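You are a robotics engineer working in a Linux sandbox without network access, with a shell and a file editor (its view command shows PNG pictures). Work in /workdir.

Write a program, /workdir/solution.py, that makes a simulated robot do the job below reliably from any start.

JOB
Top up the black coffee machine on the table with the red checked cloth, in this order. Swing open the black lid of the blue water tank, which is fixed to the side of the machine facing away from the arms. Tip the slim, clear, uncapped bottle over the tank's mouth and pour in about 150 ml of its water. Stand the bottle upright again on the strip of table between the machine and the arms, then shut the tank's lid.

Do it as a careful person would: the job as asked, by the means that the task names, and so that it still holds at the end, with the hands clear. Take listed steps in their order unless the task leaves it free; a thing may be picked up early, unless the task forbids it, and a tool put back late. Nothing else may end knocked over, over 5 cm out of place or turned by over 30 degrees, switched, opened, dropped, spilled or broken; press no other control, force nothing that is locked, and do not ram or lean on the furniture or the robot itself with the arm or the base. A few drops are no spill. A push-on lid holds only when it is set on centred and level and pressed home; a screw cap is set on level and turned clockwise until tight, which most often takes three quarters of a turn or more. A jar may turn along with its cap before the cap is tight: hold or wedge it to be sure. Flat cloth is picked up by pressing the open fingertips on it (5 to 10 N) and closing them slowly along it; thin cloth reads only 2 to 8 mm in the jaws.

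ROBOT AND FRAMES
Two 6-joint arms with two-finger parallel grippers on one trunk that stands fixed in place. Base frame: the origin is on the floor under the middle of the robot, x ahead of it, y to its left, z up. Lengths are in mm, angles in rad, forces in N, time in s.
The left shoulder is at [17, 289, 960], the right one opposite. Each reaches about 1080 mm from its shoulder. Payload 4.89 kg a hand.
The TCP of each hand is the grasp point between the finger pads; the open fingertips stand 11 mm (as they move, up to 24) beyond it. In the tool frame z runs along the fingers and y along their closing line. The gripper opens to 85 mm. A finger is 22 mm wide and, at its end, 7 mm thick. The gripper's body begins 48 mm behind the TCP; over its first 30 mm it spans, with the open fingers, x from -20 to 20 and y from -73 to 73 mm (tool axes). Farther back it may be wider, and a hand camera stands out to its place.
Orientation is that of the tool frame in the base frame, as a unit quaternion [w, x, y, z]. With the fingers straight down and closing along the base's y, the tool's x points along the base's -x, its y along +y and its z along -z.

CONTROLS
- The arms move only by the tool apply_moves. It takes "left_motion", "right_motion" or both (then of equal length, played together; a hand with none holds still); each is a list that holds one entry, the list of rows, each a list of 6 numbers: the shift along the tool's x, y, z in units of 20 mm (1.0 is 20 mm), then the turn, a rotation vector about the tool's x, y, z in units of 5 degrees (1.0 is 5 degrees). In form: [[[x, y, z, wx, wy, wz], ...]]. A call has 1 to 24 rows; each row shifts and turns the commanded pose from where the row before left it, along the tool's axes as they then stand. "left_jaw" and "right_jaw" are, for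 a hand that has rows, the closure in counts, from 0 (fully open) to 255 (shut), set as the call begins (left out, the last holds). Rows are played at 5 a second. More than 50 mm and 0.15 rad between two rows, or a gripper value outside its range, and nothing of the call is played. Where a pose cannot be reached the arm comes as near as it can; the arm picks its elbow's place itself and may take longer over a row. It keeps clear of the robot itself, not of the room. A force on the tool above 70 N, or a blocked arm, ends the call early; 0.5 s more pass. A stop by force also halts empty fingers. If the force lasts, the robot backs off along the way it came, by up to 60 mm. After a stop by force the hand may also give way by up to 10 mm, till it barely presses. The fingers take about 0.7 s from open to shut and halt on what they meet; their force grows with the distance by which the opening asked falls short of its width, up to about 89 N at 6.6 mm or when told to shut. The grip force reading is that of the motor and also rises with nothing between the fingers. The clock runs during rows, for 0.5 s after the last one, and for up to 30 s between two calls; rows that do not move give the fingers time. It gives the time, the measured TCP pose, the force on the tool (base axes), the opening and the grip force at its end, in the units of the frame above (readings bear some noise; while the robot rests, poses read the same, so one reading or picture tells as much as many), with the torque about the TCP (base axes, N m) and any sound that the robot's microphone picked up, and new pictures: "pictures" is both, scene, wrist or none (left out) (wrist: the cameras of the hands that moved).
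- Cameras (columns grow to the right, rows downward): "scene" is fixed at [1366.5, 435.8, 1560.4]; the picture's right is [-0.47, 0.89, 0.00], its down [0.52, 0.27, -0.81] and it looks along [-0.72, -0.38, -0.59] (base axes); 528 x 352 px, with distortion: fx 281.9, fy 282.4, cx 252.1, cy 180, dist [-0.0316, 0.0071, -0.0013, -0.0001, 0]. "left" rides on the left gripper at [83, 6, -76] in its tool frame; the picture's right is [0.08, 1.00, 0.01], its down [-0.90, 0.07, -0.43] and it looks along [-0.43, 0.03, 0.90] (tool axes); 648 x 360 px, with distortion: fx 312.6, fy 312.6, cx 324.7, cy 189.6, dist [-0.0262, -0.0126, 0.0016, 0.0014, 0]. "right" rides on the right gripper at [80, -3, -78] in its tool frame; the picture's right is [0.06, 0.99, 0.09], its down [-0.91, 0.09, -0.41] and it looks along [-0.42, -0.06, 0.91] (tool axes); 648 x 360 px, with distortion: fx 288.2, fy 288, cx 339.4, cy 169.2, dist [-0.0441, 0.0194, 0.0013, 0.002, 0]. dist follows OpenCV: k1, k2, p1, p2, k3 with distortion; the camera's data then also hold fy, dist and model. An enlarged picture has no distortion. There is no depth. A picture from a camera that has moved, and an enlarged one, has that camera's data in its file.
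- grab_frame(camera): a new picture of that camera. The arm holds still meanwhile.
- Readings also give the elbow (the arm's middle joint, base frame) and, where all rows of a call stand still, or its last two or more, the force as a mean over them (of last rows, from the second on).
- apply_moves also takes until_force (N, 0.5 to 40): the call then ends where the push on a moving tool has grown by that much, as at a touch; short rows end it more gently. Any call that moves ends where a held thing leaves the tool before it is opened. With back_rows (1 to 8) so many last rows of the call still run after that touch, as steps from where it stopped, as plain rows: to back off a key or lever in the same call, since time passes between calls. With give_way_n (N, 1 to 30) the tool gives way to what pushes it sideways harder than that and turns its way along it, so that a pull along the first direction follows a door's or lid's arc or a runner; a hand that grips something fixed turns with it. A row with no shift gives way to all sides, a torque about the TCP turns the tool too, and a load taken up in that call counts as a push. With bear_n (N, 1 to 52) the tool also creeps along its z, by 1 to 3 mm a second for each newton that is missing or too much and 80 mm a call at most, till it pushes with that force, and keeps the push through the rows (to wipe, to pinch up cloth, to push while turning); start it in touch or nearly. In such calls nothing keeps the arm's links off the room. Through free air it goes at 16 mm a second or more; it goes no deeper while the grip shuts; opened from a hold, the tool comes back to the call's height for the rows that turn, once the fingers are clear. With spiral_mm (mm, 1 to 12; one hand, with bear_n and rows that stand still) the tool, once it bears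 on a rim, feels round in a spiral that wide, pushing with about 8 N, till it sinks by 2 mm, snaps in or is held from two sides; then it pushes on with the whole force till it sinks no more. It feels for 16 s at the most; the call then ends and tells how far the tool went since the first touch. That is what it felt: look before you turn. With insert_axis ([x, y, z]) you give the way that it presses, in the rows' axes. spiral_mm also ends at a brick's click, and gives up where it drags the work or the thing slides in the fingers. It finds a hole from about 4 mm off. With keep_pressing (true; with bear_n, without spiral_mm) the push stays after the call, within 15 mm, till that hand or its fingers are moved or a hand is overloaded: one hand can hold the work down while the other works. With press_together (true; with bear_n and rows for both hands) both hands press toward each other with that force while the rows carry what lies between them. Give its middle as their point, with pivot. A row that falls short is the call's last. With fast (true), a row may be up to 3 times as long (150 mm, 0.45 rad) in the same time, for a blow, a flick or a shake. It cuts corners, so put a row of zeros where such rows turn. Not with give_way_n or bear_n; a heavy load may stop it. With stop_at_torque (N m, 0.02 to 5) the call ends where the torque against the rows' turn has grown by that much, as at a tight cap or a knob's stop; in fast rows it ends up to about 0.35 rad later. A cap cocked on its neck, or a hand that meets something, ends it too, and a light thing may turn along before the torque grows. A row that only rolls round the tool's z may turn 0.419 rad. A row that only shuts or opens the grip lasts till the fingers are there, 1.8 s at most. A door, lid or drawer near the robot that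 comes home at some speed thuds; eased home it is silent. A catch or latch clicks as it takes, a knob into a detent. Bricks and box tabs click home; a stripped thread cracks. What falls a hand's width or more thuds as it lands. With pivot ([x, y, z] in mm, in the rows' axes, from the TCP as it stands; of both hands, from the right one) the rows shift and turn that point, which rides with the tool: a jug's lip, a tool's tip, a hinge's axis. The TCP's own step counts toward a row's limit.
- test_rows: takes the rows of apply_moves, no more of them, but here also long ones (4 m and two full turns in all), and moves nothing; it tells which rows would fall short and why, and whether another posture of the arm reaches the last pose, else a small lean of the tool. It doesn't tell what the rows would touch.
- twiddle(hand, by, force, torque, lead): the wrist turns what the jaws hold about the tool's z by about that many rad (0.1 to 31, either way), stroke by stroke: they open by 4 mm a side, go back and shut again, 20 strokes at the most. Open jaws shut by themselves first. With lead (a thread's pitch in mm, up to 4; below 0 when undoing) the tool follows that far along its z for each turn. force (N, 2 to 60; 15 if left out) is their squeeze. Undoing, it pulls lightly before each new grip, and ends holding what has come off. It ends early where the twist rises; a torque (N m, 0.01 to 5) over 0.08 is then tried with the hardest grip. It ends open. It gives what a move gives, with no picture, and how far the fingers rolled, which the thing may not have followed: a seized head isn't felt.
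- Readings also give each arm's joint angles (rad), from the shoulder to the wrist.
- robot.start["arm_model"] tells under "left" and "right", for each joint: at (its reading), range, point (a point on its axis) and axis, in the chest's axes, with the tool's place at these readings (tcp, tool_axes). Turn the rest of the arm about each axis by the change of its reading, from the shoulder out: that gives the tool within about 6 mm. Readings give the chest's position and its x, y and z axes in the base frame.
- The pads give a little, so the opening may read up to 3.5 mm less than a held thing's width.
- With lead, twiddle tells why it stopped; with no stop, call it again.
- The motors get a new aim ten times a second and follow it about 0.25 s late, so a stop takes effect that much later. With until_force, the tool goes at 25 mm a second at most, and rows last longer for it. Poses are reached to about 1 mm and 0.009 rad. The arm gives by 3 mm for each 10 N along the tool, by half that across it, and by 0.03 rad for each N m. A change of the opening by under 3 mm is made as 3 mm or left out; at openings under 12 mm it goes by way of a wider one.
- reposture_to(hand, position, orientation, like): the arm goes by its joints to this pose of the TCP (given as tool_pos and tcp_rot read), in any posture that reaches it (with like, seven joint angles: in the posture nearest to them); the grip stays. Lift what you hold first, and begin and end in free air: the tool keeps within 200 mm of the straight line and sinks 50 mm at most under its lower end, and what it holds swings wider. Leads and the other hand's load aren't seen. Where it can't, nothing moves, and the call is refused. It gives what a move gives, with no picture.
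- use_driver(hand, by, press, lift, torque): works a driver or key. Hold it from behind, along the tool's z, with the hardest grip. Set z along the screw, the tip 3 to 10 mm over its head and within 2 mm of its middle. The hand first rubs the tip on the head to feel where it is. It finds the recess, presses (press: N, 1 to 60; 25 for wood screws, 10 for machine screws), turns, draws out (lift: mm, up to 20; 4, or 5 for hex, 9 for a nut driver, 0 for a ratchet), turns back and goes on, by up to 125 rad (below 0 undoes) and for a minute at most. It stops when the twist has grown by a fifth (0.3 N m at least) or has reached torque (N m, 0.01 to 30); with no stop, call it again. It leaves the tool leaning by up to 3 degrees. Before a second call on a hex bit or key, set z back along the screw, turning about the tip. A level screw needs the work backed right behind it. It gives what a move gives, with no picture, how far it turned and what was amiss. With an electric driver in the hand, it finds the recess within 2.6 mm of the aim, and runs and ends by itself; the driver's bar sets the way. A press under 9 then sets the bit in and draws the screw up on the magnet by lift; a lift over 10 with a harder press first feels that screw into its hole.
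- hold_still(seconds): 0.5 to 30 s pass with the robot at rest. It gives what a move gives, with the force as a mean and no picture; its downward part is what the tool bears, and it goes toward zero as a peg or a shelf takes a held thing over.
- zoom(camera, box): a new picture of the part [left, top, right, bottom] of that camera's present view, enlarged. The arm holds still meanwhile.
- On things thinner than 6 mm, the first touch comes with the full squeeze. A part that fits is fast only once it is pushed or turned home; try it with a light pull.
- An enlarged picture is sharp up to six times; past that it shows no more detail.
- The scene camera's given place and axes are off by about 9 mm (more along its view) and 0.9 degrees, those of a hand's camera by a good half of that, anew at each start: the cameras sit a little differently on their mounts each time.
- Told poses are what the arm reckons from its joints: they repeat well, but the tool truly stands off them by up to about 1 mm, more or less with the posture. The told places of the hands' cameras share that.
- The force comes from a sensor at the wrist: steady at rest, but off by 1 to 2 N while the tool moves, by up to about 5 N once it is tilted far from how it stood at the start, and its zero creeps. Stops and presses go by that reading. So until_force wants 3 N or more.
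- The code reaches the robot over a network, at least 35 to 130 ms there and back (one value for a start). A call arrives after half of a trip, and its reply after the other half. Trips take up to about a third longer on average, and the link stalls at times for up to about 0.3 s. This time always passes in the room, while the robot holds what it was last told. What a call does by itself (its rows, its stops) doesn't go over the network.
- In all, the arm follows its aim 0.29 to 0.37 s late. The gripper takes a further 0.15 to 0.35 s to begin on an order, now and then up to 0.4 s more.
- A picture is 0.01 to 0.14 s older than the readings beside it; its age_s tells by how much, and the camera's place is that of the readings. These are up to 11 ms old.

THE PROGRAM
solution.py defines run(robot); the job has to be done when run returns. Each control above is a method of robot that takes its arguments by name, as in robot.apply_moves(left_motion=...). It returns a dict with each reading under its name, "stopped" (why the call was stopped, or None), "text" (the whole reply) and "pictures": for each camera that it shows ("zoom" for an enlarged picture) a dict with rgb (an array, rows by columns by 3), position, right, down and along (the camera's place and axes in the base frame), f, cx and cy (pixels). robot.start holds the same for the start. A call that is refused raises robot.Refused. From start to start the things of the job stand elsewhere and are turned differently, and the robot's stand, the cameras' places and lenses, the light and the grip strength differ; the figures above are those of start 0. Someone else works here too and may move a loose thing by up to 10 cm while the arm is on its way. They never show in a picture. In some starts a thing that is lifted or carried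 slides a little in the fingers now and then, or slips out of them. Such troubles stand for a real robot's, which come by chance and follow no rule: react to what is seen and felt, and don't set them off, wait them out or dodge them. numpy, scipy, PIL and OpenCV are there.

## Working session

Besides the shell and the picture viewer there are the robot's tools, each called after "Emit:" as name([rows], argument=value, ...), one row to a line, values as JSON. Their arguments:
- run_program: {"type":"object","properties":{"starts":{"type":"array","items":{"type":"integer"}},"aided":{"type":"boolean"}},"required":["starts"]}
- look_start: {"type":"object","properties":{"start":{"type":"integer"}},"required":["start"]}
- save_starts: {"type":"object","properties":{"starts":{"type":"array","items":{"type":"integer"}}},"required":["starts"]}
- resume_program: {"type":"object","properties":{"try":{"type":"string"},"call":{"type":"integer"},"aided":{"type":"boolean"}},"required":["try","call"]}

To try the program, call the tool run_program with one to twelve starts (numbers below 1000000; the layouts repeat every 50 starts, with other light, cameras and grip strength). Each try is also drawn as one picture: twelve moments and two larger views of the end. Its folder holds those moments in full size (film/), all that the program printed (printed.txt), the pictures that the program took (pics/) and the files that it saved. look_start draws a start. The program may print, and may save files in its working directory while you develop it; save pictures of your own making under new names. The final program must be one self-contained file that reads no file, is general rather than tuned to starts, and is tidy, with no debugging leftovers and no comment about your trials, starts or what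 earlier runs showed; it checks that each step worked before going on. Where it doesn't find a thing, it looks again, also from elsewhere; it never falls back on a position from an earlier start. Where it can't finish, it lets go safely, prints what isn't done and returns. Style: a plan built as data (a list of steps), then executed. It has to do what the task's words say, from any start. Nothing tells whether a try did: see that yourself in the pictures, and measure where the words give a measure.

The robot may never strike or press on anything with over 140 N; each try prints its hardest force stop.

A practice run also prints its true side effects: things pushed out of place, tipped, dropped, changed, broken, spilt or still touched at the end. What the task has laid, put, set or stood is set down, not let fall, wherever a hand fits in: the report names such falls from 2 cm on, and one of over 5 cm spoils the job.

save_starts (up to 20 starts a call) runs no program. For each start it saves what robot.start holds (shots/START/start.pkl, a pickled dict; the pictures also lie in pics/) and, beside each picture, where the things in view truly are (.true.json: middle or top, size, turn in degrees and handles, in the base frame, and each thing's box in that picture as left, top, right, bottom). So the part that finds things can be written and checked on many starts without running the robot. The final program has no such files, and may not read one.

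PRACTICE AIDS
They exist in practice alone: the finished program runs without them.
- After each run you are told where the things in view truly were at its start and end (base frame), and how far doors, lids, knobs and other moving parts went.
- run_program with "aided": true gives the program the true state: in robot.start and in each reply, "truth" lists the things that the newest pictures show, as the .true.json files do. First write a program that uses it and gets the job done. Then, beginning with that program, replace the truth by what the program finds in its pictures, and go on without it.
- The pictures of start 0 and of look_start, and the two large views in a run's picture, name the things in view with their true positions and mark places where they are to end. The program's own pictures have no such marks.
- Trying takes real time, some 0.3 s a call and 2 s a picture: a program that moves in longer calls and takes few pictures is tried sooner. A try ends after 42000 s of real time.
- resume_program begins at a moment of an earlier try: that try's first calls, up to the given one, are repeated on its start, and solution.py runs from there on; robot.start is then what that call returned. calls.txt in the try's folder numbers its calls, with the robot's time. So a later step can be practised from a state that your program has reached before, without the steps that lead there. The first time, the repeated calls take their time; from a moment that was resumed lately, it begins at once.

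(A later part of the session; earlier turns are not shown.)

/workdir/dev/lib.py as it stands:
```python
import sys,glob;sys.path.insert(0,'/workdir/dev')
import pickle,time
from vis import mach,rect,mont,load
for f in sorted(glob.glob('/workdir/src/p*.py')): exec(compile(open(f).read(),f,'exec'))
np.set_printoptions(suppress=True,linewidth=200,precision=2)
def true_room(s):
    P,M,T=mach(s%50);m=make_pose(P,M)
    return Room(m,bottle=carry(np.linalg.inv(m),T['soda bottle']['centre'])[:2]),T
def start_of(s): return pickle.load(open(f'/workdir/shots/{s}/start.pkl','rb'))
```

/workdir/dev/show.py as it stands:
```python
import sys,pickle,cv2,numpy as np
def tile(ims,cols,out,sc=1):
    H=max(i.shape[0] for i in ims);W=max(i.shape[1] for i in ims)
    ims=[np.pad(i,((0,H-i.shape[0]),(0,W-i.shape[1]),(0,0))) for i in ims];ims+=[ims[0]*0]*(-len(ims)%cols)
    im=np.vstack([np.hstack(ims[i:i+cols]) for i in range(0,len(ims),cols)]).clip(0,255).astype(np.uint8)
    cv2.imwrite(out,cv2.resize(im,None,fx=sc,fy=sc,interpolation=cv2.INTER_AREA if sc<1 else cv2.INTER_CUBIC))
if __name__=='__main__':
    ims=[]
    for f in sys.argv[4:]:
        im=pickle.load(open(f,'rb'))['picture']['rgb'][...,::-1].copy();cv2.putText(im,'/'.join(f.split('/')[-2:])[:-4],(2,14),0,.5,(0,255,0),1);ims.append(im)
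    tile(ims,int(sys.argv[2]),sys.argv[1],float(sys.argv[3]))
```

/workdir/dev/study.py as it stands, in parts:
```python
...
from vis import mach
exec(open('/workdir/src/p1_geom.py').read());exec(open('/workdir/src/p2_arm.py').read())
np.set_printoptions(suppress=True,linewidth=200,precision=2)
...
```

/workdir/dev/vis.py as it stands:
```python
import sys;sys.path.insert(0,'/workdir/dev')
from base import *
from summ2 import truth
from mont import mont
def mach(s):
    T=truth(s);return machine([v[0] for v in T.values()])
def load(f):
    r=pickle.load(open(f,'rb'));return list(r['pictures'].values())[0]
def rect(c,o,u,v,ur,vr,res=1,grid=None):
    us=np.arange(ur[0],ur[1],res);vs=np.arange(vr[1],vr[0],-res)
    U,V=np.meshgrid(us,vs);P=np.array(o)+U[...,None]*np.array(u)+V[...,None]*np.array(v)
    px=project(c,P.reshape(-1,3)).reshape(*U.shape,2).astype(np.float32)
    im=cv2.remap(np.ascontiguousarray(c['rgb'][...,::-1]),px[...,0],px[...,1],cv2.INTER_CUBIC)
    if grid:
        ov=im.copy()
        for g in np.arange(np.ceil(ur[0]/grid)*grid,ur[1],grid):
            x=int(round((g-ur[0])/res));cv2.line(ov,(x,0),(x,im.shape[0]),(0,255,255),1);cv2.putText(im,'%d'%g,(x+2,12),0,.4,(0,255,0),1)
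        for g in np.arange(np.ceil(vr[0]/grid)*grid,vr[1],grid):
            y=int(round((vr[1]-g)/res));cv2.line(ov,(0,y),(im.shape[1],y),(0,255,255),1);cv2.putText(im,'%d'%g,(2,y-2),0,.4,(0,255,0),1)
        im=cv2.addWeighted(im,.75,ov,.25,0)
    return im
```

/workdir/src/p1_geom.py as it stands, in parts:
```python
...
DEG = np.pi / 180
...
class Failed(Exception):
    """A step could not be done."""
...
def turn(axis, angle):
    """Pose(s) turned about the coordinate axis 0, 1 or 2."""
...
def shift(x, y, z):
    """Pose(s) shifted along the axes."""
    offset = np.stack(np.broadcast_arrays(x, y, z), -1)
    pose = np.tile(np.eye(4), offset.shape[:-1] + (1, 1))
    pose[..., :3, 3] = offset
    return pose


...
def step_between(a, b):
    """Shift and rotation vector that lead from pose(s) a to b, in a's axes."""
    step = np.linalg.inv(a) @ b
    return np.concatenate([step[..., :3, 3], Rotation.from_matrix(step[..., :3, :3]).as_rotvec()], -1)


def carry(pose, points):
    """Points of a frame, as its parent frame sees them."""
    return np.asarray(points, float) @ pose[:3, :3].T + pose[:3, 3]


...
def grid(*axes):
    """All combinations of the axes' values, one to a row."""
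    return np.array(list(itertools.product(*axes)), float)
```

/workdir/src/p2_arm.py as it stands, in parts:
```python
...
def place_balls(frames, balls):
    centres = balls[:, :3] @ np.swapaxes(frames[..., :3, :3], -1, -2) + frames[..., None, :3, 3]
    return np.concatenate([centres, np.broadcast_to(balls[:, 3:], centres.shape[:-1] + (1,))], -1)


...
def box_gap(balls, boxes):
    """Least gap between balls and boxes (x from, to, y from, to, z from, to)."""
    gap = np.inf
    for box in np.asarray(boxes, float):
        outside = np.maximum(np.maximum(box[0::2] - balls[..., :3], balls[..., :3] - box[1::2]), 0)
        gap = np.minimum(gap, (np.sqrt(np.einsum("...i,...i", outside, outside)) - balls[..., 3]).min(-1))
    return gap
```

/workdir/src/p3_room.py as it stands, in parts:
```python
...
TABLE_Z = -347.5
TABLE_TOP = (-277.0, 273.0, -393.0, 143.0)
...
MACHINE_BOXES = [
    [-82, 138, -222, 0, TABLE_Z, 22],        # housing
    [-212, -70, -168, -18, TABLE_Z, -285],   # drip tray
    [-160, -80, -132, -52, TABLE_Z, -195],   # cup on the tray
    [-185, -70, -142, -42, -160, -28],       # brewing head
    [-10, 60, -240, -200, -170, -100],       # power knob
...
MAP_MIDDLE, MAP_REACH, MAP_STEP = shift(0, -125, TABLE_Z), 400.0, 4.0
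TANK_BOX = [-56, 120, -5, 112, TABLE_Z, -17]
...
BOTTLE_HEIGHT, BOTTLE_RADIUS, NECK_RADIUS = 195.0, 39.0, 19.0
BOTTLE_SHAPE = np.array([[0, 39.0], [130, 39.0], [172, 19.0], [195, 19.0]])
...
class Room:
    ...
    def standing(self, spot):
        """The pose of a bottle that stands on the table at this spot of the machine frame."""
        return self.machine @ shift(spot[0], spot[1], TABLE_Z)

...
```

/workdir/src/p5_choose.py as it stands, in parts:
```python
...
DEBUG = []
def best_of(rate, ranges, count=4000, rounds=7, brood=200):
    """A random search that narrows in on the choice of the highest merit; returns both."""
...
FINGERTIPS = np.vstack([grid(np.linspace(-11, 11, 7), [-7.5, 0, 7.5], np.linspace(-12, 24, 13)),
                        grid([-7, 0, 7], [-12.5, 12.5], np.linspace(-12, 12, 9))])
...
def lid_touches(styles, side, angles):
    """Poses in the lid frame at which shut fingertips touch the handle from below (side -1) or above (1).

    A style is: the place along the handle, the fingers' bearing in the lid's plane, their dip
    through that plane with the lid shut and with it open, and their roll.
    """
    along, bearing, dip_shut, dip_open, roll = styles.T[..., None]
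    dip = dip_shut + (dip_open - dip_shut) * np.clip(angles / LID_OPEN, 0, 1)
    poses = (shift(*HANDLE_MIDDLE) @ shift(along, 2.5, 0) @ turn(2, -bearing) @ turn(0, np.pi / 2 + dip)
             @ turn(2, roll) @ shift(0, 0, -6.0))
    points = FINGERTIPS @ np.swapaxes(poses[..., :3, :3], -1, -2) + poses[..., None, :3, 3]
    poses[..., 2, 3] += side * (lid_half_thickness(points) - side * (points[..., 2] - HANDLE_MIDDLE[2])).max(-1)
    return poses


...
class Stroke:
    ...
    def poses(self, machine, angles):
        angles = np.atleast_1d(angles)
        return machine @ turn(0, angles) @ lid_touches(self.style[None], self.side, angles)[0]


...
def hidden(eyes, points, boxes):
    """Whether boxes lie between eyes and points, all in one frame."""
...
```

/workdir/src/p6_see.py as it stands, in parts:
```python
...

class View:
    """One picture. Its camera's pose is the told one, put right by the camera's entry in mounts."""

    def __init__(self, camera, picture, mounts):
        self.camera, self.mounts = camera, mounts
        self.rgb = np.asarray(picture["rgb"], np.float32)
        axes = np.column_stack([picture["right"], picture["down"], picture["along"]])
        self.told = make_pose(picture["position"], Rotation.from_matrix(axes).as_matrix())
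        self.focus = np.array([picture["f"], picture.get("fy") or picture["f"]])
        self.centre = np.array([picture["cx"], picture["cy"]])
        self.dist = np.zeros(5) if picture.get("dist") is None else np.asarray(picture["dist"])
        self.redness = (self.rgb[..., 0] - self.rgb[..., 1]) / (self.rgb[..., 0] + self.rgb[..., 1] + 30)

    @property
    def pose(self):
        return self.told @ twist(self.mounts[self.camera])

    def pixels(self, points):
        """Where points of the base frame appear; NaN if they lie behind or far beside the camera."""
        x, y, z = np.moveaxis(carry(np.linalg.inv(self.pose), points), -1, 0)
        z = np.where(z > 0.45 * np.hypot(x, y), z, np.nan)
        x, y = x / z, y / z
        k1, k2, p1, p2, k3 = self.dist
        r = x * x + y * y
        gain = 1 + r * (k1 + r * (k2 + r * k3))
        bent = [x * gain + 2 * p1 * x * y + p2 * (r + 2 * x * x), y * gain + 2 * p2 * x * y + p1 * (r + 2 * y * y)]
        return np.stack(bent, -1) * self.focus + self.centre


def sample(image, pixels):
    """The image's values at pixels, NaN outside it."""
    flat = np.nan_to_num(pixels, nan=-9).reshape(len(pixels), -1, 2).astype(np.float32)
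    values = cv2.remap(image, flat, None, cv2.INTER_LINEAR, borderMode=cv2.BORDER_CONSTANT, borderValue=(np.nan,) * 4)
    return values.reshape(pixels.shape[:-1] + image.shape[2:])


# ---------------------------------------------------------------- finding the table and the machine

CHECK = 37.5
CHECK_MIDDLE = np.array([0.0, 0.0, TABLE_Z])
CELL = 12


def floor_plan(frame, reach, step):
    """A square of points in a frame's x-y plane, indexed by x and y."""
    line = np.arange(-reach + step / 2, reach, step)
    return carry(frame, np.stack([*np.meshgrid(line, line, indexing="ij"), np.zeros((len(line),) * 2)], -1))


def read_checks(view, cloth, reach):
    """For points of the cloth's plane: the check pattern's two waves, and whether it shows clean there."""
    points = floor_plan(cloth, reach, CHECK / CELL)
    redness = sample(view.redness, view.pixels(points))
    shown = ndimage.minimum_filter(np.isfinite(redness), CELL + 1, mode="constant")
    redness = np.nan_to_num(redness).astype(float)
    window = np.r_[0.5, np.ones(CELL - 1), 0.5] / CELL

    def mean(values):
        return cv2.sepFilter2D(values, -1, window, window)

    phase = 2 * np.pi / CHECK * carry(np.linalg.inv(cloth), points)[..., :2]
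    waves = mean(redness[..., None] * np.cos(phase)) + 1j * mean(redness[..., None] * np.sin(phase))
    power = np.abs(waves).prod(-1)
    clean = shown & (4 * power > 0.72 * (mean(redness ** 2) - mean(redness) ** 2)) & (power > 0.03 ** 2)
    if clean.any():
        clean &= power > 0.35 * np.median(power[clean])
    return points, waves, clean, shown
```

View /workdir/pics/a.png

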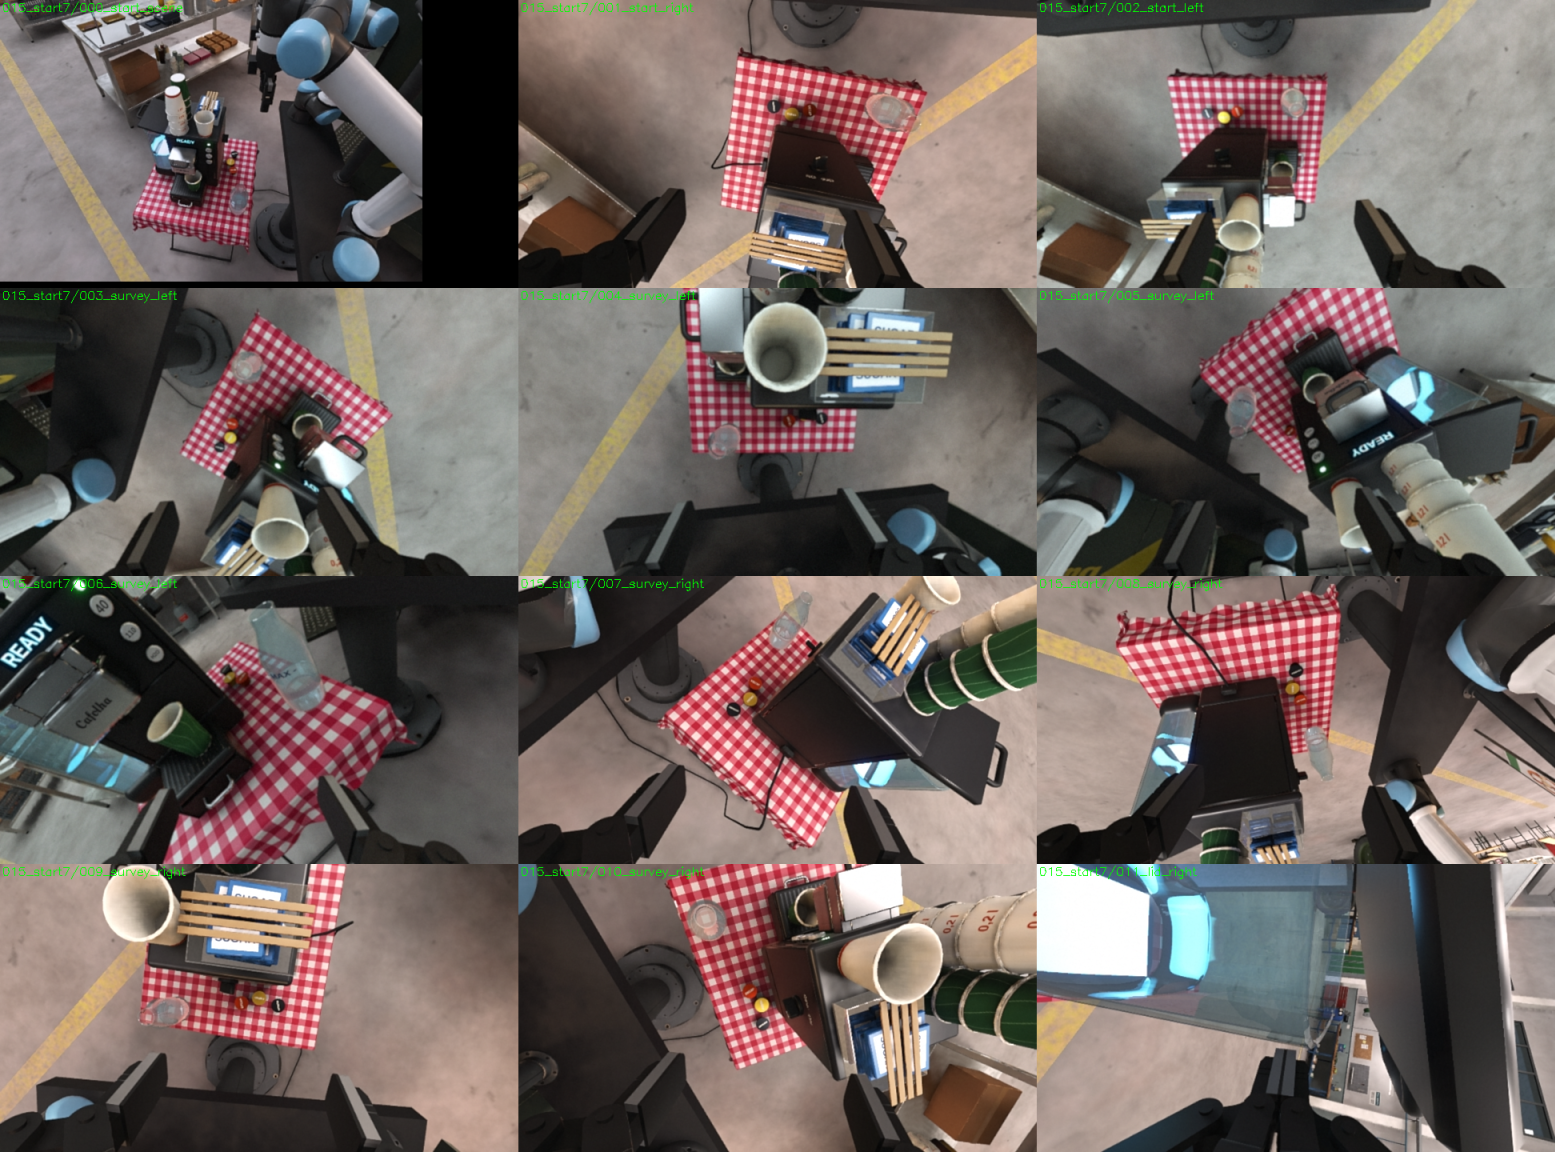

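```bash
cd /workdir && python3 - <<'E'
s=open('src/p6_see.py').read()
i=s.index('# ---------------------------------------------------------------- finding the table')
s=s[:i]+'''# ---------------------------------------------------------------- finding the table and the machine

CHECK = np.array([38.9, 38.4])
CLOTH = shift(4.0, -126.0, TABLE_Z) @ np.diag([*CHECK, 1, 1])
CELL = 12
USUAL_TABLE = shift(600, 0, 720)
MOUNT_DOUBT = np.array([4.0, 4.0, 6.0, 0.45 * DEG, 0.45 * DEG, 0.45 * DEG])


def floor_plan(frame, reach, step):
    """A square of points in a frame's x-y plane, indexed by x and y."""
    line = np.arange(-reach + step / 2, reach, step)
    return carry(frame, np.stack([*np.meshgrid(line, line, indexing="ij"), np.zeros((len(line),) * 2)], -1))


def read_checks(view, machine, reach=10):
    """For points of the table's plane (machine frame): the checks' two waves, and whether they show clean."""
    points = floor_plan(CLOTH, reach, 1 / CELL)
    redness = sample(view.redness, view.pixels(carry(machine, points)))
    shown = ndimage.minimum_filter(np.isfinite(redness), CELL + 1, mode="constant")
    redness = np.nan_to_num(redness).astype(float)
    window = np.r_[0.5, np.ones(CELL - 1), 0.5] / CELL

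    def mean(values):
        return cv2.sepFilter2D(values, -1, window, window)

    phase = 2 * np.pi * carry(np.linalg.inv(CLOTH), points)[..., :2]
    waves = mean(redness[..., None] * np.cos(phase)) + 1j * mean(redness[..., None] * np.sin(phase))
    power = np.abs(waves).prod(-1)
    clean = shown & (4 * power > 0.72 * (mean(redness ** 2) - mean(redness) ** 2)) & (power > 0.03 ** 2)
    if clean.any():
        clean &= power > 0.35 * np.median(power[clean])
    return points, waves, clean, shown


def in_sight(eye, points, margin=15.0):
    """Whether points of the table's plane lie on its top and clear of the machine, as seen from eye."""
    low, high = np.add(TABLE_TOP[0::2], margin), np.subtract(TABLE_TOP[1::2], margin)
    boxes = np.array(MACHINE_BOXES + [TANK_BOX]) + margin / 2 * np.array([-1, 1, -1, 1, -1, 0])
    return np.all((points[..., :2] > low) & (points[..., :2] < high), -1) & ~hidden(eye, points, boxes)


def sight_weights(clean, shown):
    """How much each point speaks for lying on the cloth and in sight."""
    return np.where(clean, 1.0, -0.5 * shown)


def spot_machine(views):
    """The machine's rough pose, from the run of the checks and from where they show."""
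    pitch, bins = 4.0, 1024
    frequency = np.add.outer(*np.outer([1, 1j], np.fft.fftshift(np.fft.fftfreq(bins, pitch))[1:]))
    guesses = []
    for view in views:
        redness = np.nan_to_num(sample(view.redness, view.pixels(floor_plan(USUAL_TABLE, 700, pitch))))
        spectrum = np.abs(np.fft.fftshift(np.fft.fft2(redness, (bins, bins))))[1:, 1:]
        spectrum *= np.rot90(spectrum) * (np.abs(np.abs(frequency) * CHECK.mean() - 1) < 0.2)
        peak, eye = frequency.flat[spectrum.argmax()], view.pose[2, 3]
        guesses.append((spectrum.max(), np.angle(peak), eye - (eye - USUAL_TABLE[2, 3]) * abs(peak) * CHECK.mean()))
    _, yaw, height = max(guesses)
    frame = shift(*USUAL_TABLE[:2, 3], height) @ turn(2, yaw) @ np.linalg.inv(MAP_MIDDLE)
    readings = [[part[::CELL // 2, ::CELL // 2] for part in read_checks(view, frame, 18)] for view in views]
    bare = np.vstack([points[clean] for points, _, clean, _ in readings])
    if len(bare) < 60:
        raise Failed("the checked cloth is not in view")
    middle = np.percentile(bare, [2, 98], axis=0).mean(0)

    def placed(choices):
        x, y, quarters = choices.T
        return shift(*middle) @ shift(x, y, 0) @ turn(2, np.floor(quarters) * np.pi / 2) @ np.linalg.inv(MAP_MIDDLE)

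    def rate(choices):
        back, merit = np.linalg.inv(placed(choices)).astype(np.float32), 0
        for view, (points, _, clean, shown) in zip(views, readings):
            near = shown & (np.abs(points - middle).max(-1) < 370)
            marks = np.vstack([carry(np.linalg.inv(frame), view.pose[:3, 3]), points[near]]).astype(np.float32)
            marks = place_balls(back, marks)
            merit = merit + in_sight(marks[:, :1], marks[:, 1:]) @ sight_weights(clean, shown)[near]
        return merit / len(bare)

    found = [best_of(rate, [(-110, 110), (-110, 110), (k, k)], 100, 4, 30) for k in range(4)]
    DEBUG[:] = sorted(f[0] for f in found), len(bare)
    return frame @ placed(max(found, key=lambda pair: pair[0])[1])


def match_checks(view, machine):
    """Points of the cloth (machine frame) and the pixels at which they show."""
    points, waves, clean, shown = (part[::CELL // 2, ::CELL // 2] for part in read_checks(view, machine))
    if clean.sum() < 20:
        return np.zeros((0, 3)), np.zeros((0, 2))
    eye, mean = carry(np.linalg.inv(machine), view.pose[:3, 3]), waves[clean].mean(0)
    slips = np.pad((np.angle(mean) / (2 * np.pi) + grid([-1, 0, 1], [-1, 0, 1])) * CHECK, ((0, 0), (0, 1)))[:, None]
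    sighted = in_sight(eye - slips, points[shown] - slips)
    best = np.argmax(sighted @ sight_weights(clean, shown)[shown] - (slips ** 2).sum((1, 2)) / 12 ** 2)
    clean[shown] &= sighted[best]
    warp = np.pad(np.angle(waves[clean] / mean) / (2 * np.pi) * CHECK, ((0, 0), (0, 1)))
    return points[clean] - slips[best] - warp, view.pixels(carry(machine, points[clean]))


def fit_machine(views, machine):
    """The machine's pose that fits the checks in all views; the cameras' mounts are put right on the way.

    Also returns how far the checks are off in the worst view, in pixels.
    """
    mounts = views[0].mounts

    def misses(guess):
        mounts.update(zip(mounts, guess[4:].reshape(-1, 6) * MOUNT_DOUBT))
        pose = machine @ shift(*guess[:3]) @ turn(2, guess[3] * DEG)
        return [np.nan_to_num(view.pixels(carry(pose, points)) - pixels) for view, (points, pixels) in matches]

    def costs(guess):
        return np.r_[np.vstack(misses(guess)).ravel() / 0.3, guess[4:] * 0.5]

    for _ in range(3):
        matches = [(view, match_checks(view, machine)) for view in views]
        guess = np.r_[np.zeros(4), (np.array(list(mounts.values())) / MOUNT_DOUBT).ravel()]
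        guess = optimize.least_squares(costs, guess, loss="soft_l1", max_nfev=30).x
        worst = max(np.median(np.hypot(*miss.T)) for miss in misses(guess) if len(miss))
        machine = machine @ shift(*guess[:3]) @ turn(2, guess[3] * DEG)
    return machine, worst
'''
open('src/p6_see.py','w').write(s)
E
cat > dev/t_spot.py <<'E'
from lib import *
import os
S=sorted(int(d) for d in os.listdir('/workdir/shots'))
for s in S:
    st=start_of(s);room,T=true_room(s);mounts={c:np.zeros(6) for c in st['pictures']}
    views=[View(c,p,mounts) for c,p in st['pictures'].items()]
    t=time.time();m=spot_machine(views);e=step_between(room.machine,m)
    print(s,e[:3],round(e[5]/DEG,1),np.array(DEBUG[0]),DEBUG[1],round(time.time()-t,1),flush=True)
E
cd dev && python3 t_spot.py
```

```text
Traceback (most recent call last):
  File "/workdir/dev/t_spot.py", line 7, in <module>
    t=time.time();m=spot_machine(views);e=step_between(room.machine,m)
                    ~~~~~~~~~~~~^^^^^^^
  File "/workdir/src/p6_see.py", line 120, in spot_machine
    found = [best_of(rate, [(-110, 110), (-110, 110), (k, k)], 100, 4, 30) for k in range(4)]
             ~~~~~~~^^^^^^^^^^^^^^^^^^^^^^^^^^^^^^^^^^^^^^^^^^^^^^^^^^^^^^
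  File "/workdir/src/p5_choose.py", line 12, in best_of
    merit = rate(choices)
  File "/workdir/src/p6_see.py", line 116, in rate
    marks = place_balls(back, marks)
  File "/workdir/src/p2_arm.py", line 83, in place_balls
    return np.concatenate([centres, np.broadcast_to(balls[:, 3:], centres.shape[:-1] + (1,))], -1)
                                    ~~~~~~~~~~~~~~~^^^^^^^^^^^^^^^^^^^^^^^^^^^^^^^^^^^^^^^^^
ValueError: operands could not be broadcast together with remapped shapes [original->remapped]: (1444,0)  and requested shape (100,1444,1)
```

```bash
cd /workdir && python3 - <<'E'
import re
def sub(f,a,b):
    s=open(f).read();assert a in s,(f,a);open(f,'w').write(s.replace(a,b))
sub('src/p1_geom.py','''    """Points of a frame, as its parent frame sees them."""
    return np.asarray(points, float) @ pose[:3, :3].T + pose[:3, 3]''','''    """Points of a frame as its parent frame sees them, for one pose of it or for each of many."""
    origin = pose[..., None, :3, 3] if pose.ndim > 2 else pose[:3, 3]
    return np.asarray(points) @ np.swapaxes(pose[..., :3, :3], -1, -2) + origin''')
sub('src/p2_arm.py','centres = balls[:, :3] @ np.swapaxes(frames[..., :3, :3], -1, -2) + frames[..., None, :3, 3]','centres = carry(frames, balls[:, :3])')
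sub('src/p5_choose.py','points = FINGERTIPS @ np.swapaxes(poses[..., :3, :3], -1, -2) + poses[..., None, :3, 3]','points = carry(poses, FINGERTIPS)')
sub('src/p6_see.py','marks = place_balls(back, marks)','marks = carry(back, marks)')
E
cat > dev/ed.py <<'E'
def sub(f,a,b):
    f='/workdir/'+f
    s=open(f).read();assert s.count(a)==1,(f,a,s.count(a));open(f,'w').write(s.replace(a,b))
E
cd dev && python3 t_spot.py
```

```text
0 [1.34 8.59 8.73] -0.5 [0.33 0.36 0.44 0.69] 678 3.9
1 [ 2.01 20.42  5.45] 0.1 [0.4  0.45 0.54 0.73] 932 4.2
2 [-3.05 13.49 11.03] -1.3 [0.35 0.41 0.51 0.74] 767 4.1
3 [-0.76  2.69 12.42] -0.4 [0.4  0.4  0.47 0.73] 684 4.0
4 [-4.37  0.26  0.49] -0.7 [0.44 0.48 0.53 0.74] 833 3.8
5 [2.66 1.93 5.11] -0.2 [0.33 0.39 0.47 0.74] 675 3.6
6 [-3.35  5.32  5.19] 0.2 [0.47 0.5  0.51 0.74] 887 4.0
7 [ 5.15 -5.47 12.39] 0.3 [0.4  0.45 0.5  0.72] 863 4.0
8 [  5.92 -12.47  -7.62] 0.4 [0.44 0.54 0.62 0.77] 847 3.7
9 [ -1.01 -16.89   7.15] -0.6 [0.5  0.51 0.6  0.78] 728 4.0
10 [ -5.22 -14.81  23.13] 0.2 [0.48 0.5  0.52 0.69] 728 3.8
11 [ 7.4  -1.9  -2.65] 0.0 [0.44 0.49 0.52 0.7 ] 867 4.0
12 [9.31 2.52 4.18] -0.8 [0.41 0.44 0.46 0.73] 832 3.8
13 [ 0.72 11.11  8.38] -0.8 [0.41 0.44 0.54 0.76] 902 4.2
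14 [ -1.39 -11.12  20.54] -0.3 [0.38 0.41 0.57 0.75] 816 3.9
15 [ 4.22  0.34 -2.76] 0.9 [0.3  0.43 0.49 0.79] 804 3.5
16 [-4.39  5.74 18.34] -0.5 [0.41 0.46 0.49 0.72] 806 4.0
17 [-7.06  1.93 12.12] 0.2 [0.43 0.48 0.53 0.73] 790 3.9
18 [-2.11 -2.1  16.44] -0.8 [0.45 0.56 0.57 0.76] 719 3.7
19 [-11.63  -1.12  21.26] 0.3 [0.37 0.43 0.52 0.72] 848 4.0
20 [16.58 -1.05  8.34] -0.0 [0.41 0.49 0.52 0.65] 793 4.2
21 [-6.02 -4.61  9.34] -0.6 [0.43 0.46 0.47 0.7 ] 796 3.8
22 [-14.9   12.93  14.56] -0.1 [0.42 0.46 0.51 0.71] 793 3.9
23 [-0.25  7.46  3.31] 0.9 [0.42 0.44 0.46 0.73] 696 3.6
24 [ 15.07 -13.27  18.78] -0.8 [0.32 0.33 0.47 0.6 ] 720 4.2
25 [-6.63  5.79 -0.47] -0.3 [0.4  0.45 0.5  0.81] 862 4.1
26 [-3.82  7.31 16.93] -0.1 [0.39 0.46 0.47 0.64] 830 4.1
27 [ 7.96 -0.91 26.78] -0.9 [0.39 0.39 0.48 0.73] 695 4.2
28 [ 0.89 -0.29 18.77] -0.3 [0.48 0.5  0.54 0.65] 802 4.1
29 [ 3.15 -5.26 24.13] -0.6 [0.44 0.5  0.68 0.74] 839 3.8
50 [ -0.01 -18.46  -9.51] 1.3 [0.42 0.43 0.49 0.68] 733 4.0
51 [0.51 2.75 1.23] -0.2 [0.4  0.47 0.53 0.77] 876 4.1
52 [-8.82  2.13 27.42] 1.3 [0.36 0.43 0.52 0.76] 748 4.1
53 [ 1.47  2.89 31.62] -0.9 [0.35 0.39 0.43 0.63] 639 4.1
54 [ 7.05 18.2   1.22] -0.7 [0.42 0.45 0.5  0.68] 591 3.5
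55 [ 7.16 -9.89  3.9 ] -1.3 [0.25 0.31 0.41 0.53] 807 3.4
56 [-4.34  4.04 20.9 ] -0.8 [0.47 0.48 0.49 0.74] 857 4.0
57 [-13.07  13.89   6.1 ] 0.4 [0.4  0.45 0.48 0.73] 809 3.8
58 [ 1.28 -1.33  7.25] -0.2 [0.41 0.51 0.56 0.72] 855 4.2
59 [-3.09 -1.47  5.46] 0.6 [0.47 0.5  0.64 0.74] 666 4.1
1010 [ -6.55 -13.37  -4.24] 0.4 [0.42 0.47 0.63 0.72] 868 4.0
1011 [11.46  0.66  9.58] -0.1 [0.41 0.43 0.45 0.67] 792 3.9
1012 [ 3.37 -0.1   4.17] -0.8 [0.42 0.47 0.58 0.73] 854 4.0
1013 [-2.51  9.02 13.49] -0.5 [0.41 0.48 0.56 0.79] 886 4.1
1014 [-0.76 -3.21 31.38] -0.9 [0.36 0.38 0.49 0.66] 789 4.2
50019 [  5.6  -10.04  14.02] -0.0 [0.36 0.45 0.53 0.71] 835 4.1
50020 [ 1.96 -6.3  11.87] 1.1 [0.4  0.43 0.45 0.59] 788 4.2
50025 [ 1.27 -7.54 13.07] -0.7 [0.41 0.49 0.53 0.75] 807 4.0
50028 [-0.18  3.19 15.14] 0.2 [0.45 0.46 0.49 0.68] 812 3.9
900029 [ 1.88 -3.51 13.32] -0.0 [0.5  0.56 0.63 0.77] 808 4.0
```

```bash
cd /workdir/dev && cat >> lib.py <<'E'
def run_of(d,pat='*'):
    return [dict(pickle.load(open(f,'rb')),file=f) for f in sorted(glob.glob(f'/workdir/runs/{d}/{pat}.pkl'))]
from show import tile
E
cat > t_fit.py <<'E'
from lib import *
import os
z=np.array([np.r_[start_of(int(d))['left_tool_pos'],start_of(int(d))['right_tool_pos']] for d in os.listdir('/workdir/shots')]);print(z.min(0),z.max(0))
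for d,s in [('015_start7',7),('015_start9',9)]:
    R=[r for r in run_of(d) if r['tag'] in('start','survey','far')];room,T=true_room(s)
    mounts={c:np.zeros(6) for c in ('scene','left','right')}
    views=[View(r['camera'],r['picture'],mounts) for r in R]
    m=spot_machine(views[:3])
    for n in (3,len(views)):
        t=time.time();m,w=fit_machine(views[:n],m);e=step_between(room.machine,m);print(s,n,e[:3],e[5]/DEG,w,time.time()-t)
        print({k:v/MOUNT_DOUBT for k,v in mounts.items()})
    M=[(v,match_checks(v,m)) for v in views]
    print([(len(p),np.median(np.hypot(*(v.pixels(carry(m,p))-q).T)).round(2)) for v,(p,q) in M])
    def costs(g):
        mounts.update(zip(mounts,g[6:].reshape(-1,6)*MOUNT_DOUBT))
        pose=m@shift(*g[:3])@turn(2,g[3]*DEG)@shift(0,-126,0)@np.diag([1+g[4]/1000,1+g[5]/1000,1,1])@shift(0,126,0)
        return np.r_[np.vstack([v.pixels(carry(pose,p))-q for v,(p,q) in M]).ravel()/.3,g[6:]*.5]
    g=np.r_[np.zeros(6),(np.array(list(mounts.values()))/MOUNT_DOUBT).ravel()]
    r=optimize.least_squares(costs,g,loss='soft_l1');g=r.x
    e=step_between(room.machine,m@shift(*g[:3])@turn(2,g[3]*DEG))
    print(CHECK*(1+g[4:6]/1000),e[:3],e[5]/DEG,np.median(np.abs(r.fun))*.3,g[6:])
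E
python3 t_fit.py
```

```text
[ 317.4   27.2 1274.2  327.2 -321.1 1274. ] [ 426.6  279.6 1357.7  460.8  -54.8 1358.4]
7 3 [-2.2  10.32  4.78] 0.29193358416243886 0.27245209734202325 0.49074697494506836
{'scene': array([-0.95, -5.03, -0.76, -3.15, -1.07,  0.84]), 'left': array([ 0.1 , -1.25,  1.15, -1.83,  0.92, -0.42]), 'right': array([ 0.96, -0.36,  0.61, -1.44, -0.79, -1.11])}
7 12 [ 1.26  1.93 -0.54] -0.2267870634506159 0.5847179045419444 1.425039529800415
{'scene': array([-0.26, -4.16, -0.11, -3.15, -0.31,  1.71]), 'left': array([ 0.94, -1.1 ,  1.07, -0.44,  0.21,  0.93]), 'right': array([-0.25, -0.48,  0.57,  0.38, -0.19, -0.2 ])}
[(246, np.float64(0.12)), (249, np.float64(0.58)), (198, np.float64(0.46)), (215, np.float64(0.37)), (144, np.float64(0.42)), (188, np.float64(0.56)), (153, np.float64(0.48)), (230, np.float64(0.43)), (220, np.float64(0.51)), (139, np.float64(0.48)), (179, np.float64(0.48)), (181, np.float64(0.44))]
[39.31 38.33] [1.18 1.66 0.23] -0.24170796704771816 0.10484257311711076 [-1.6   0.19 -1.04 -1.27  0.16  1.39  1.11 -0.77  0.59 -0.19  0.14  0.59 -0.21 -0.16 -0.06  0.56 -0.27  0.08]
9 3 [-1.82  0.55  3.32] 0.7636548871729655 0.16091839600567087 0.5122182369232178
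{'scene': array([-3.2 , -1.09,  0.62,  0.78,  1.78, -3.7 ]), 'left': array([ 1.05, -0.72, -0.18,  0.4 ,  0.42, -2.2 ]), 'right': array([ 0.46,  2.52,  2.28,  1.49,  0.41, -0.75])}
9 12 [-1.07  0.91  0.93] -0.08532816234985399 0.5581313664798417 1.482457160949707
{'scene': array([-5.56, -1.  ,  1.09,  0.75,  3.01, -2.28]), 'left': array([ 1.24, -0.  , -0.75,  0.73,  0.73, -0.23]), 'right': array([ 0.17, -0.81,  2.57, -0.27,  0.66,  1.89])}
[(266, np.float64(0.1)), (161, np.float64(0.48)), (158, np.float64(0.29)), (123, np.float64(0.56)), (112, np.float64(0.2)), (134, np.float64(0.45)), (112, np.float64(0.34)), (241, np.float64(0.53)), (229, np.float64(0.44)), (147, np.float64(0.44)), (237, np.float64(0.48)), (196, np.float64(0.47))]
[39.5  38.46] [1.2  1.19 0.48] 0.02874181014177022 0.0952896374983041 [ 0.1  -0.73 -0.78  0.91  1.1  -1.3   1.2  -0.24 -1.11  0.51  0.85 -0.19 -0.26 -0.54  1.98 -0.1   1.04  1.37]
```

```bash
cd /workdir && python3 dev/show.py pics/a.png 3 0.9 runs/015_start7/01[3-7]*.pkl runs/015_start7/03[34]*.pkl runs/015_start9/01[3-7]*.pkl
```

```text
(no output)
```

View /workdir/pics/a.png

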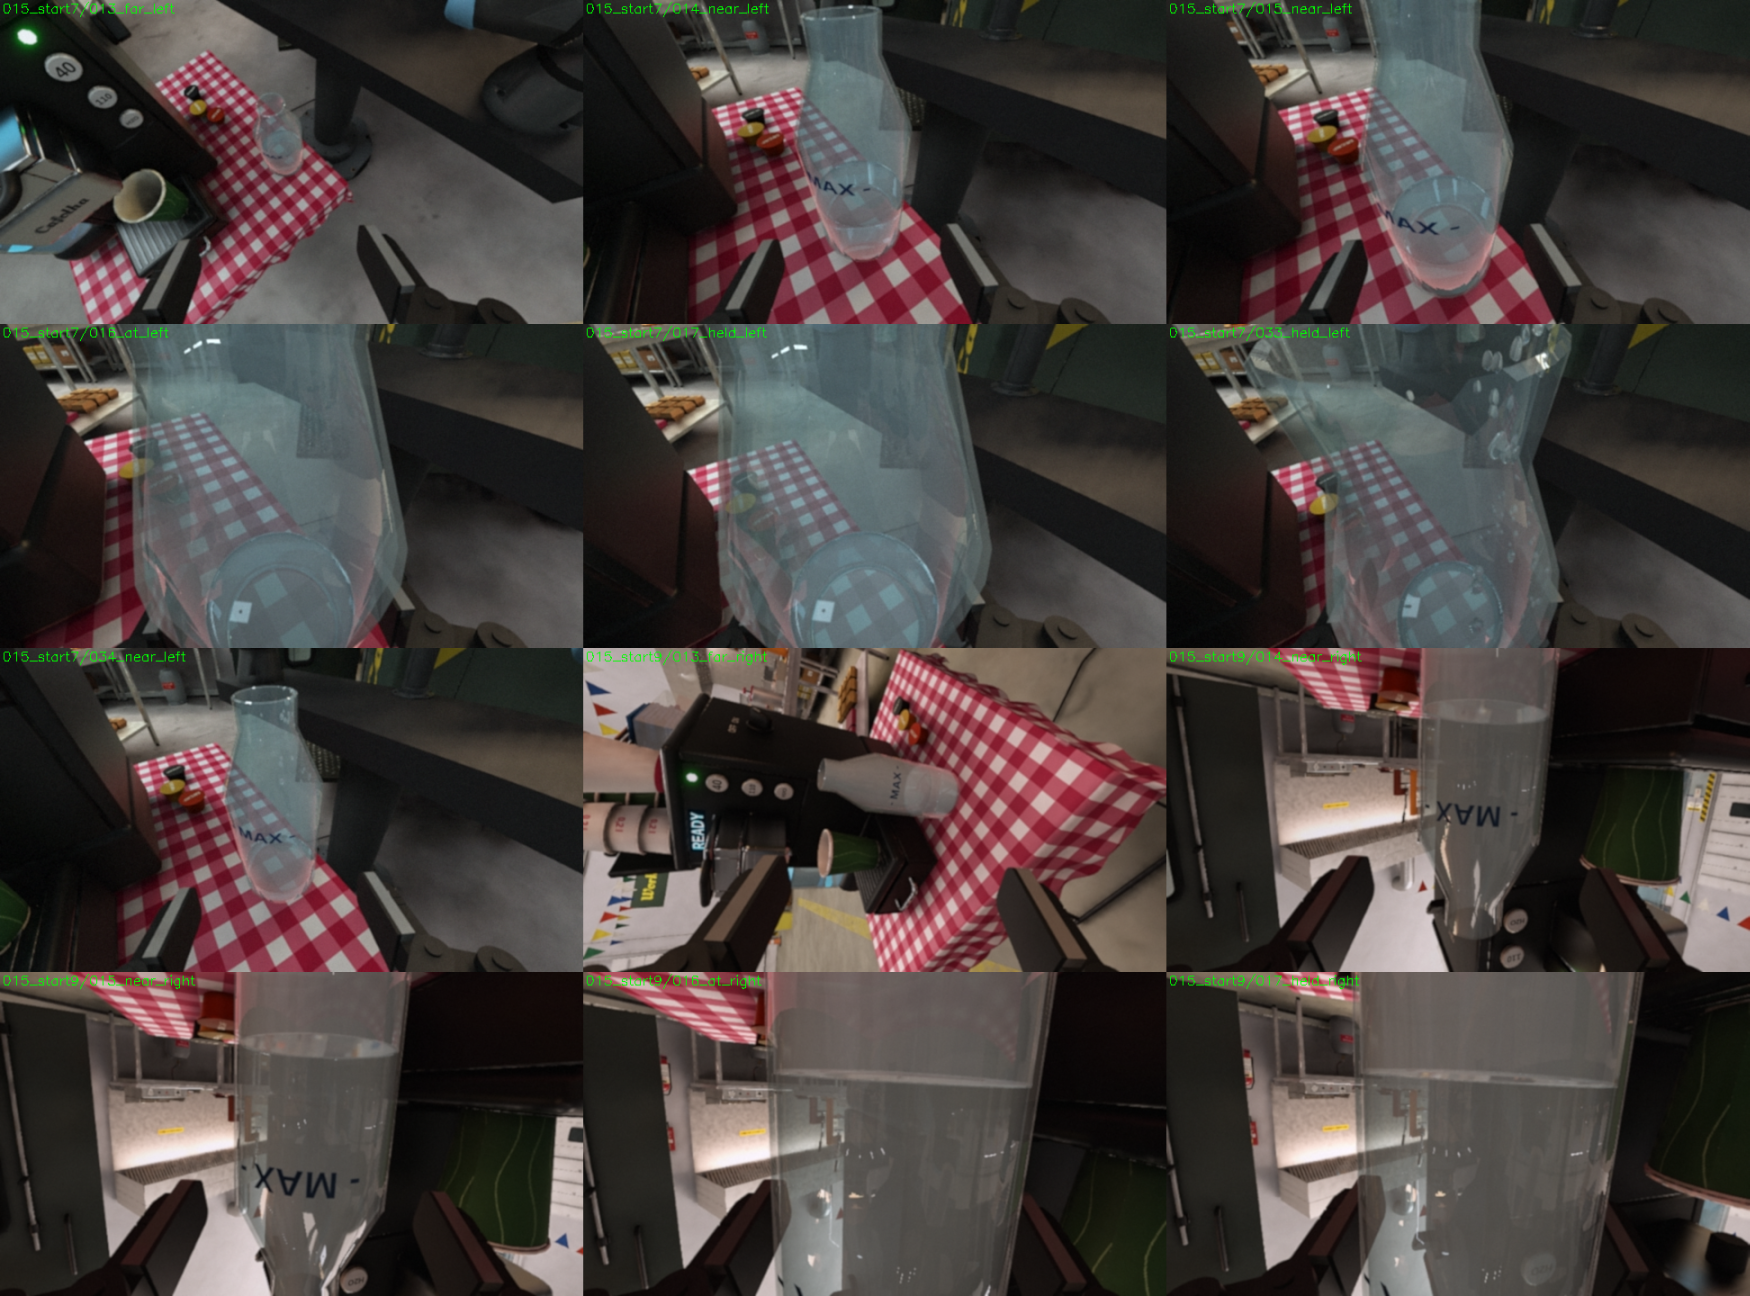

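```bash
cd /workdir/dev && python3 - <<'E'
from ed import sub
sub('src/p6_see.py','CHECK = np.array([38.9, 38.4])\nCLOTH = shift(4.0, -126.0, TABLE_Z)','CHECK = np.array([39.35, 38.35])\nCLOTH = shift(5.2, -124.6, TABLE_Z)')
sub('src/p6_see.py','''
    @property
    def pose(self):''','''        tone = cv2.GaussianBlur(np.sqrt(self.rgb + 10), (0, 0), 1.0)
        down, right = np.gradient(tone, axis=(0, 1))
        slope = right + 1j * down
        edges = -(slope ** 2).sum(-1) / ((np.abs(slope) ** 2).sum(-1) + FAINT_EDGE ** 2)
        self.edges = np.dstack([edges.real, edges.imag])

    @property
    def pose(self):''')
sub('src/p6_see.py','class View:','FAINT_EDGE = 0.1\n\n\nclass View:')
sub('src/p6_see.py','''

def sample(image''','''
    def along_edges(self, points, tangents):
        """For points of curves: near 1 where an edge of the picture runs along the curve, NaN out of view."""
        pixels = self.pixels(points)
        x, y = np.moveaxis(self.pixels(points + tangents) - pixels, -1, 0)
        edge_x, edge_y = np.moveaxis(sample(self.edges, pixels), -1, 0)
        strength = np.hypot(edge_x, edge_y) + 1e-9
        agreement = (edge_x * (x * x - y * y) + edge_y * 2 * x * y) / (strength * (x * x + y * y) + 1e-12)
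        return strength * np.maximum(agreement, 0) ** 8


def sample(image''')
E
cat > ../src/p7_bottle.py <<'E'


# ---------------------------------------------------------------- finding the bottle and its water

def ring(height, radius, count):
    """Points and tangents of a circle round the bottle's axis."""
    turns = turn(2, np.arange(count) * 2 * np.pi / count)
    return turns[:, :3, 0] * radius + height * Z, turns[:, :3, 1]


def outline(eyes):
    """Points and tangents of the bottle's outline as seen from each of the eyes, in the bottle frame."""
    heights = np.arange(6, BOTTLE_HEIGHT, 5.0)
    radii = np.interp(heights, *BOTTLE_SHAPE.T)
    slopes = np.interp(heights + 0.5, *BOTTLE_SHAPE.T) - np.interp(heights - 0.5, *BOTTLE_SHAPE.T)
    x, y, z = eyes.T[..., None]
    with np.errstate(invalid="ignore"):
        aside = np.arccos((radii - slopes * (heights - z)) / np.hypot(x, y))
    outward = turn(2, np.arctan2(y, x) + np.hstack([aside, -aside]))[..., :3, 0]
    heights, radii, slopes = (np.tile(values, 2)[:, None] for values in (heights, radii, slopes))
    parts = [(outward * radii + heights * Z, outward * slopes + Z),
             ring(BOTTLE_HEIGHT, NECK_RADIUS, 16), ring(0, BOTTLE_SHAPE[0, 1], 20)]
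    return [np.concatenate([np.broadcast_to(p, (len(eyes),) + p.shape[-2:]) for p in part], 1) for part in zip(*parts)]


def outline_match(view, poses):
    """For each pose of the bottle, how well each point of its outline fits the view."""
    points, tangents = outline((np.linalg.inv(poses) @ view.pose)[:, :3, 3])
    return view.along_edges(carry(poses, points), tangents @ np.swapaxes(poses[:, :3, :3], 1, 2))
E
cat > t_bot.py <<'E'
from lib import *
import os
print(np.array([start_of(int(d))['pictures']['scene']['position'] for d in os.listdir('/workdir/shots')]).round().tolist())
ims=[]
for d,s in [('015_start7',7),('015_start9',9)]:
    R=[r for r in run_of(d) if r['tag'] in('start','survey','far','near','at')];room,T=true_room(s)
    mounts={c:np.zeros(6) for c in ('scene','left','right')}
    views=[View(r['camera'],r['picture'],mounts) for r in R]
    m=spot_machine(views[:3]);m,w=fit_machine(views[:3],m);m,w=fit_machine(views[:12],m);e=step_between(room.machine,m);print(e[:3],e[5]/DEG,w)
    room.machine=m
    spots=grid(np.arange(-250,250,3),np.arange(-380,120,3));spots=spots[box_gap(np.c_[spots,np.full(len(spots),TABLE_Z),np.zeros(len(spots))][:,None],MACHINE_BOXES+[TANK_BOX])>25]
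    for r,v in zip(R,views):
        t=time.time();b=carry(np.linalg.inv(m),r['truth']['soda bottle']['centre'])[:2]
        rate=lambda sp:np.nan_to_num(outline_match(v,room.standing(sp.T)),nan=.1).mean(1)
        sc=np.concatenate([rate(p) for p in np.array_split(spots,8)]);k=sc.argmax()
        me,p=best_of(rate,np.c_[spots[k]-5,spots[k]+5],200,3,50)
        print(r['file'][-22:],p-b,round(me,2),sc[np.linalg.norm(spots-p,axis=1)>20].max().round(2),np.median(sc).round(2),round(time.time()-t,1))
        if r['tag'] in('far','near','at'):
            P=room.standing(p)[None];pt,_=outline((np.linalg.inv(P)@v.pose)[:,:3,3]);im=cv2.resize(v.rgb[...,::-1],None,fx=2,fy=2,interpolation=cv2.INTER_CUBIC)
            for q in v.pixels(carry(P,pt))[0]:
                if np.isfinite(q).all():cv2.circle(im,tuple(int(round(x)) for x in q*2+.5),1,(0,255,0),-1)
            ims.append(im[:,250:950])
tile(ims,4,'/workdir/pics/a.png',.7)
E
python3 t_bot.py
```

```text
[[1616.0, 193.0, 1969.0], [685.0, 541.0, 1738.0], [870.0, 308.0, 1767.0], [824.0, 499.0, 1736.0], [1831.0, -476.0, 1706.0], [368.0, 745.0, 1596.0], [1227.0, -464.0, 1843.0], [988.0, 843.0, 1724.0], [1164.0, 392.0, 2002.0], [757.0, 1048.0, 1768.0], [1578.0, -22.0, 2030.0], [843.0, 585.0, 1647.0], [1353.0, -88.0, 1789.0], [1776.0, 96.0, 1728.0], [925.0, 636.0, 1527.0], [679.0, -762.0, 1551.0], [661.0, 778.0, 2041.0], [981.0, 328.0, 1806.0], [1167.0, 624.0, 1622.0], [590.0, 612.0, 1685.0], [1362.0, -582.0, 1629.0], [974.0, -570.0, 1726.0], [181.0, -700.0, 1671.0], [1209.0, 204.0, 1846.0], [603.0, 577.0, 1771.0], [1398.0, -124.0, 1708.0], [661.0, 1025.0, 1716.0], [1182.0, 586.0, 1722.0], [1246.0, 183.0, 1842.0], [1100.0, 430.0, 1811.0], [1339.0, -248.0, 1686.0], [452.0, 620.0, 1746.0], [1366.0, 436.0, 1560.0], [419.0, -690.0,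 1677.0], [1273.0, 722.0, 2252.0], [1410.0, -433.0, 2160.0], [794.0, 571.0, 1692.0], [867.0, 684.0, 2110.0], [866.0, 610.0, 1610.0], [1250.0, 733.0, 1842.0], [782.0, 681.0, 1590.0], [248.0, 769.0, 1542.0], [664.0, 521.0, 1810.0], [591.0, 578.0, 1727.0], [1455.0, 229.0, 1589.0], [1025.0, -602.0, 1674.0], [773.0, 536.0, 2121.0], [1440.0, 1150.0, 2218.0], [1330.0, -324.0, 1837.0], [1382.0, -468.0, 1709.0]]
[-0.01  0.35  0.25] -0.23500850725612918 0.35227441923553593
t7/000_start_scene.pkl [155.38  81.51] 0.35 0.33 0.11 0.5
t7/001_start_right.pkl [-68.36 453.02] 0.39 0.37 0.1 0.5
rt7/002_start_left.pkl [1.36 2.27] 0.48 0.35 0.09 0.5
t7/003_survey_left.pkl [ 3.05 -0.55] 0.41 0.33 0.1 0.5
t7/004_survey_left.pkl [288.97  85.59] 0.41 0.36 0.1 0.5
t7/005_survey_left.pkl [188.39  39.38] 0.37 0.35 0.09 0.5
t7/006_survey_left.pkl [ 9.96 -3.68] 0.39 0.31 0.08 0.5
7/007_survey_right.pkl [121.41  83.3 ] 0.35 0.33 0.09 0.4
7/008_survey_right.pkl [-3.93  0.6 ] 0.41 0.39 0.08 0.4
7/009_survey_right.pkl [37.79 82.94] 0.41 0.37 0.1 0.5
7/010_survey_right.pkl [ 64.32 -29.23] 0.46 0.36 0.09 0.5
tart7/013_far_left.pkl [343.9  103.36] 0.36 0.35 0.09 0.5
art7/014_near_left.pkl [ 4.26 -3.15] 0.48 0.3 0.1 0.5
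art7/015_near_left.pkl [ 3.15 -0.13] 0.43 0.3 0.1 0.5
start7/016_at_left.pkl [289.83  74.79] 0.25 0.23 0.1 0.5
art7/034_near_left.pkl [0.42 0.08] 0.53 0.31 0.1 0.5
[-0.37 -0.2   0.28] 0.01692124530927004 0.2921354968875539
t9/000_start_scene.pkl [35.75 -4.3 ] 0.34 0.33 0.09 0.4
t9/001_start_right.pkl [352.3  361.51] 0.48 0.4 0.1 0.5
rt9/002_start_left.pkl [245.43 -55.3 ] 0.35 0.33 0.09 0.5
t9/003_survey_left.pkl [-21.77 350.81] 0.34 0.3 0.08 0.5
t9/004_survey_left.pkl [ 126.82 -102.81] 0.41 0.34 0.1 0.4
t9/005_survey_left.pkl [337.59 -44.13] 0.39 0.38 0.09 0.4
t9/006_survey_left.pkl [-0.94  4.51] 0.37 0.35 0.09 0.4
9/007_survey_right.pkl [3.58 1.42] 0.59 0.39 0.09 0.4
9/008_survey_right.pkl [2.34 1.29] 0.63 0.3 0.09 0.5
9/009_survey_right.pkl [3.11 4.59] 0.71 0.51 0.08 0.6
9/010_survey_right.pkl [3.63 1.02] 0.58 0.31 0.09 0.5
art9/013_far_right.pkl [2.39 0.86] 0.69 0.41 0.08 0.5
rt9/014_near_right.pkl [1.38 1.82] 0.49 0.36 0.1 0.5
rt9/015_near_right.pkl [-0.67 -0.58] 0.47 0.35 0.1 0.5
tart9/016_at_right.pkl [166.56 -85.57] 0.41 0.35 0.1 0.4
rt9/034_near_right.pkl [279.01  62.13] 0.36 0.35 0.1 0.5
```

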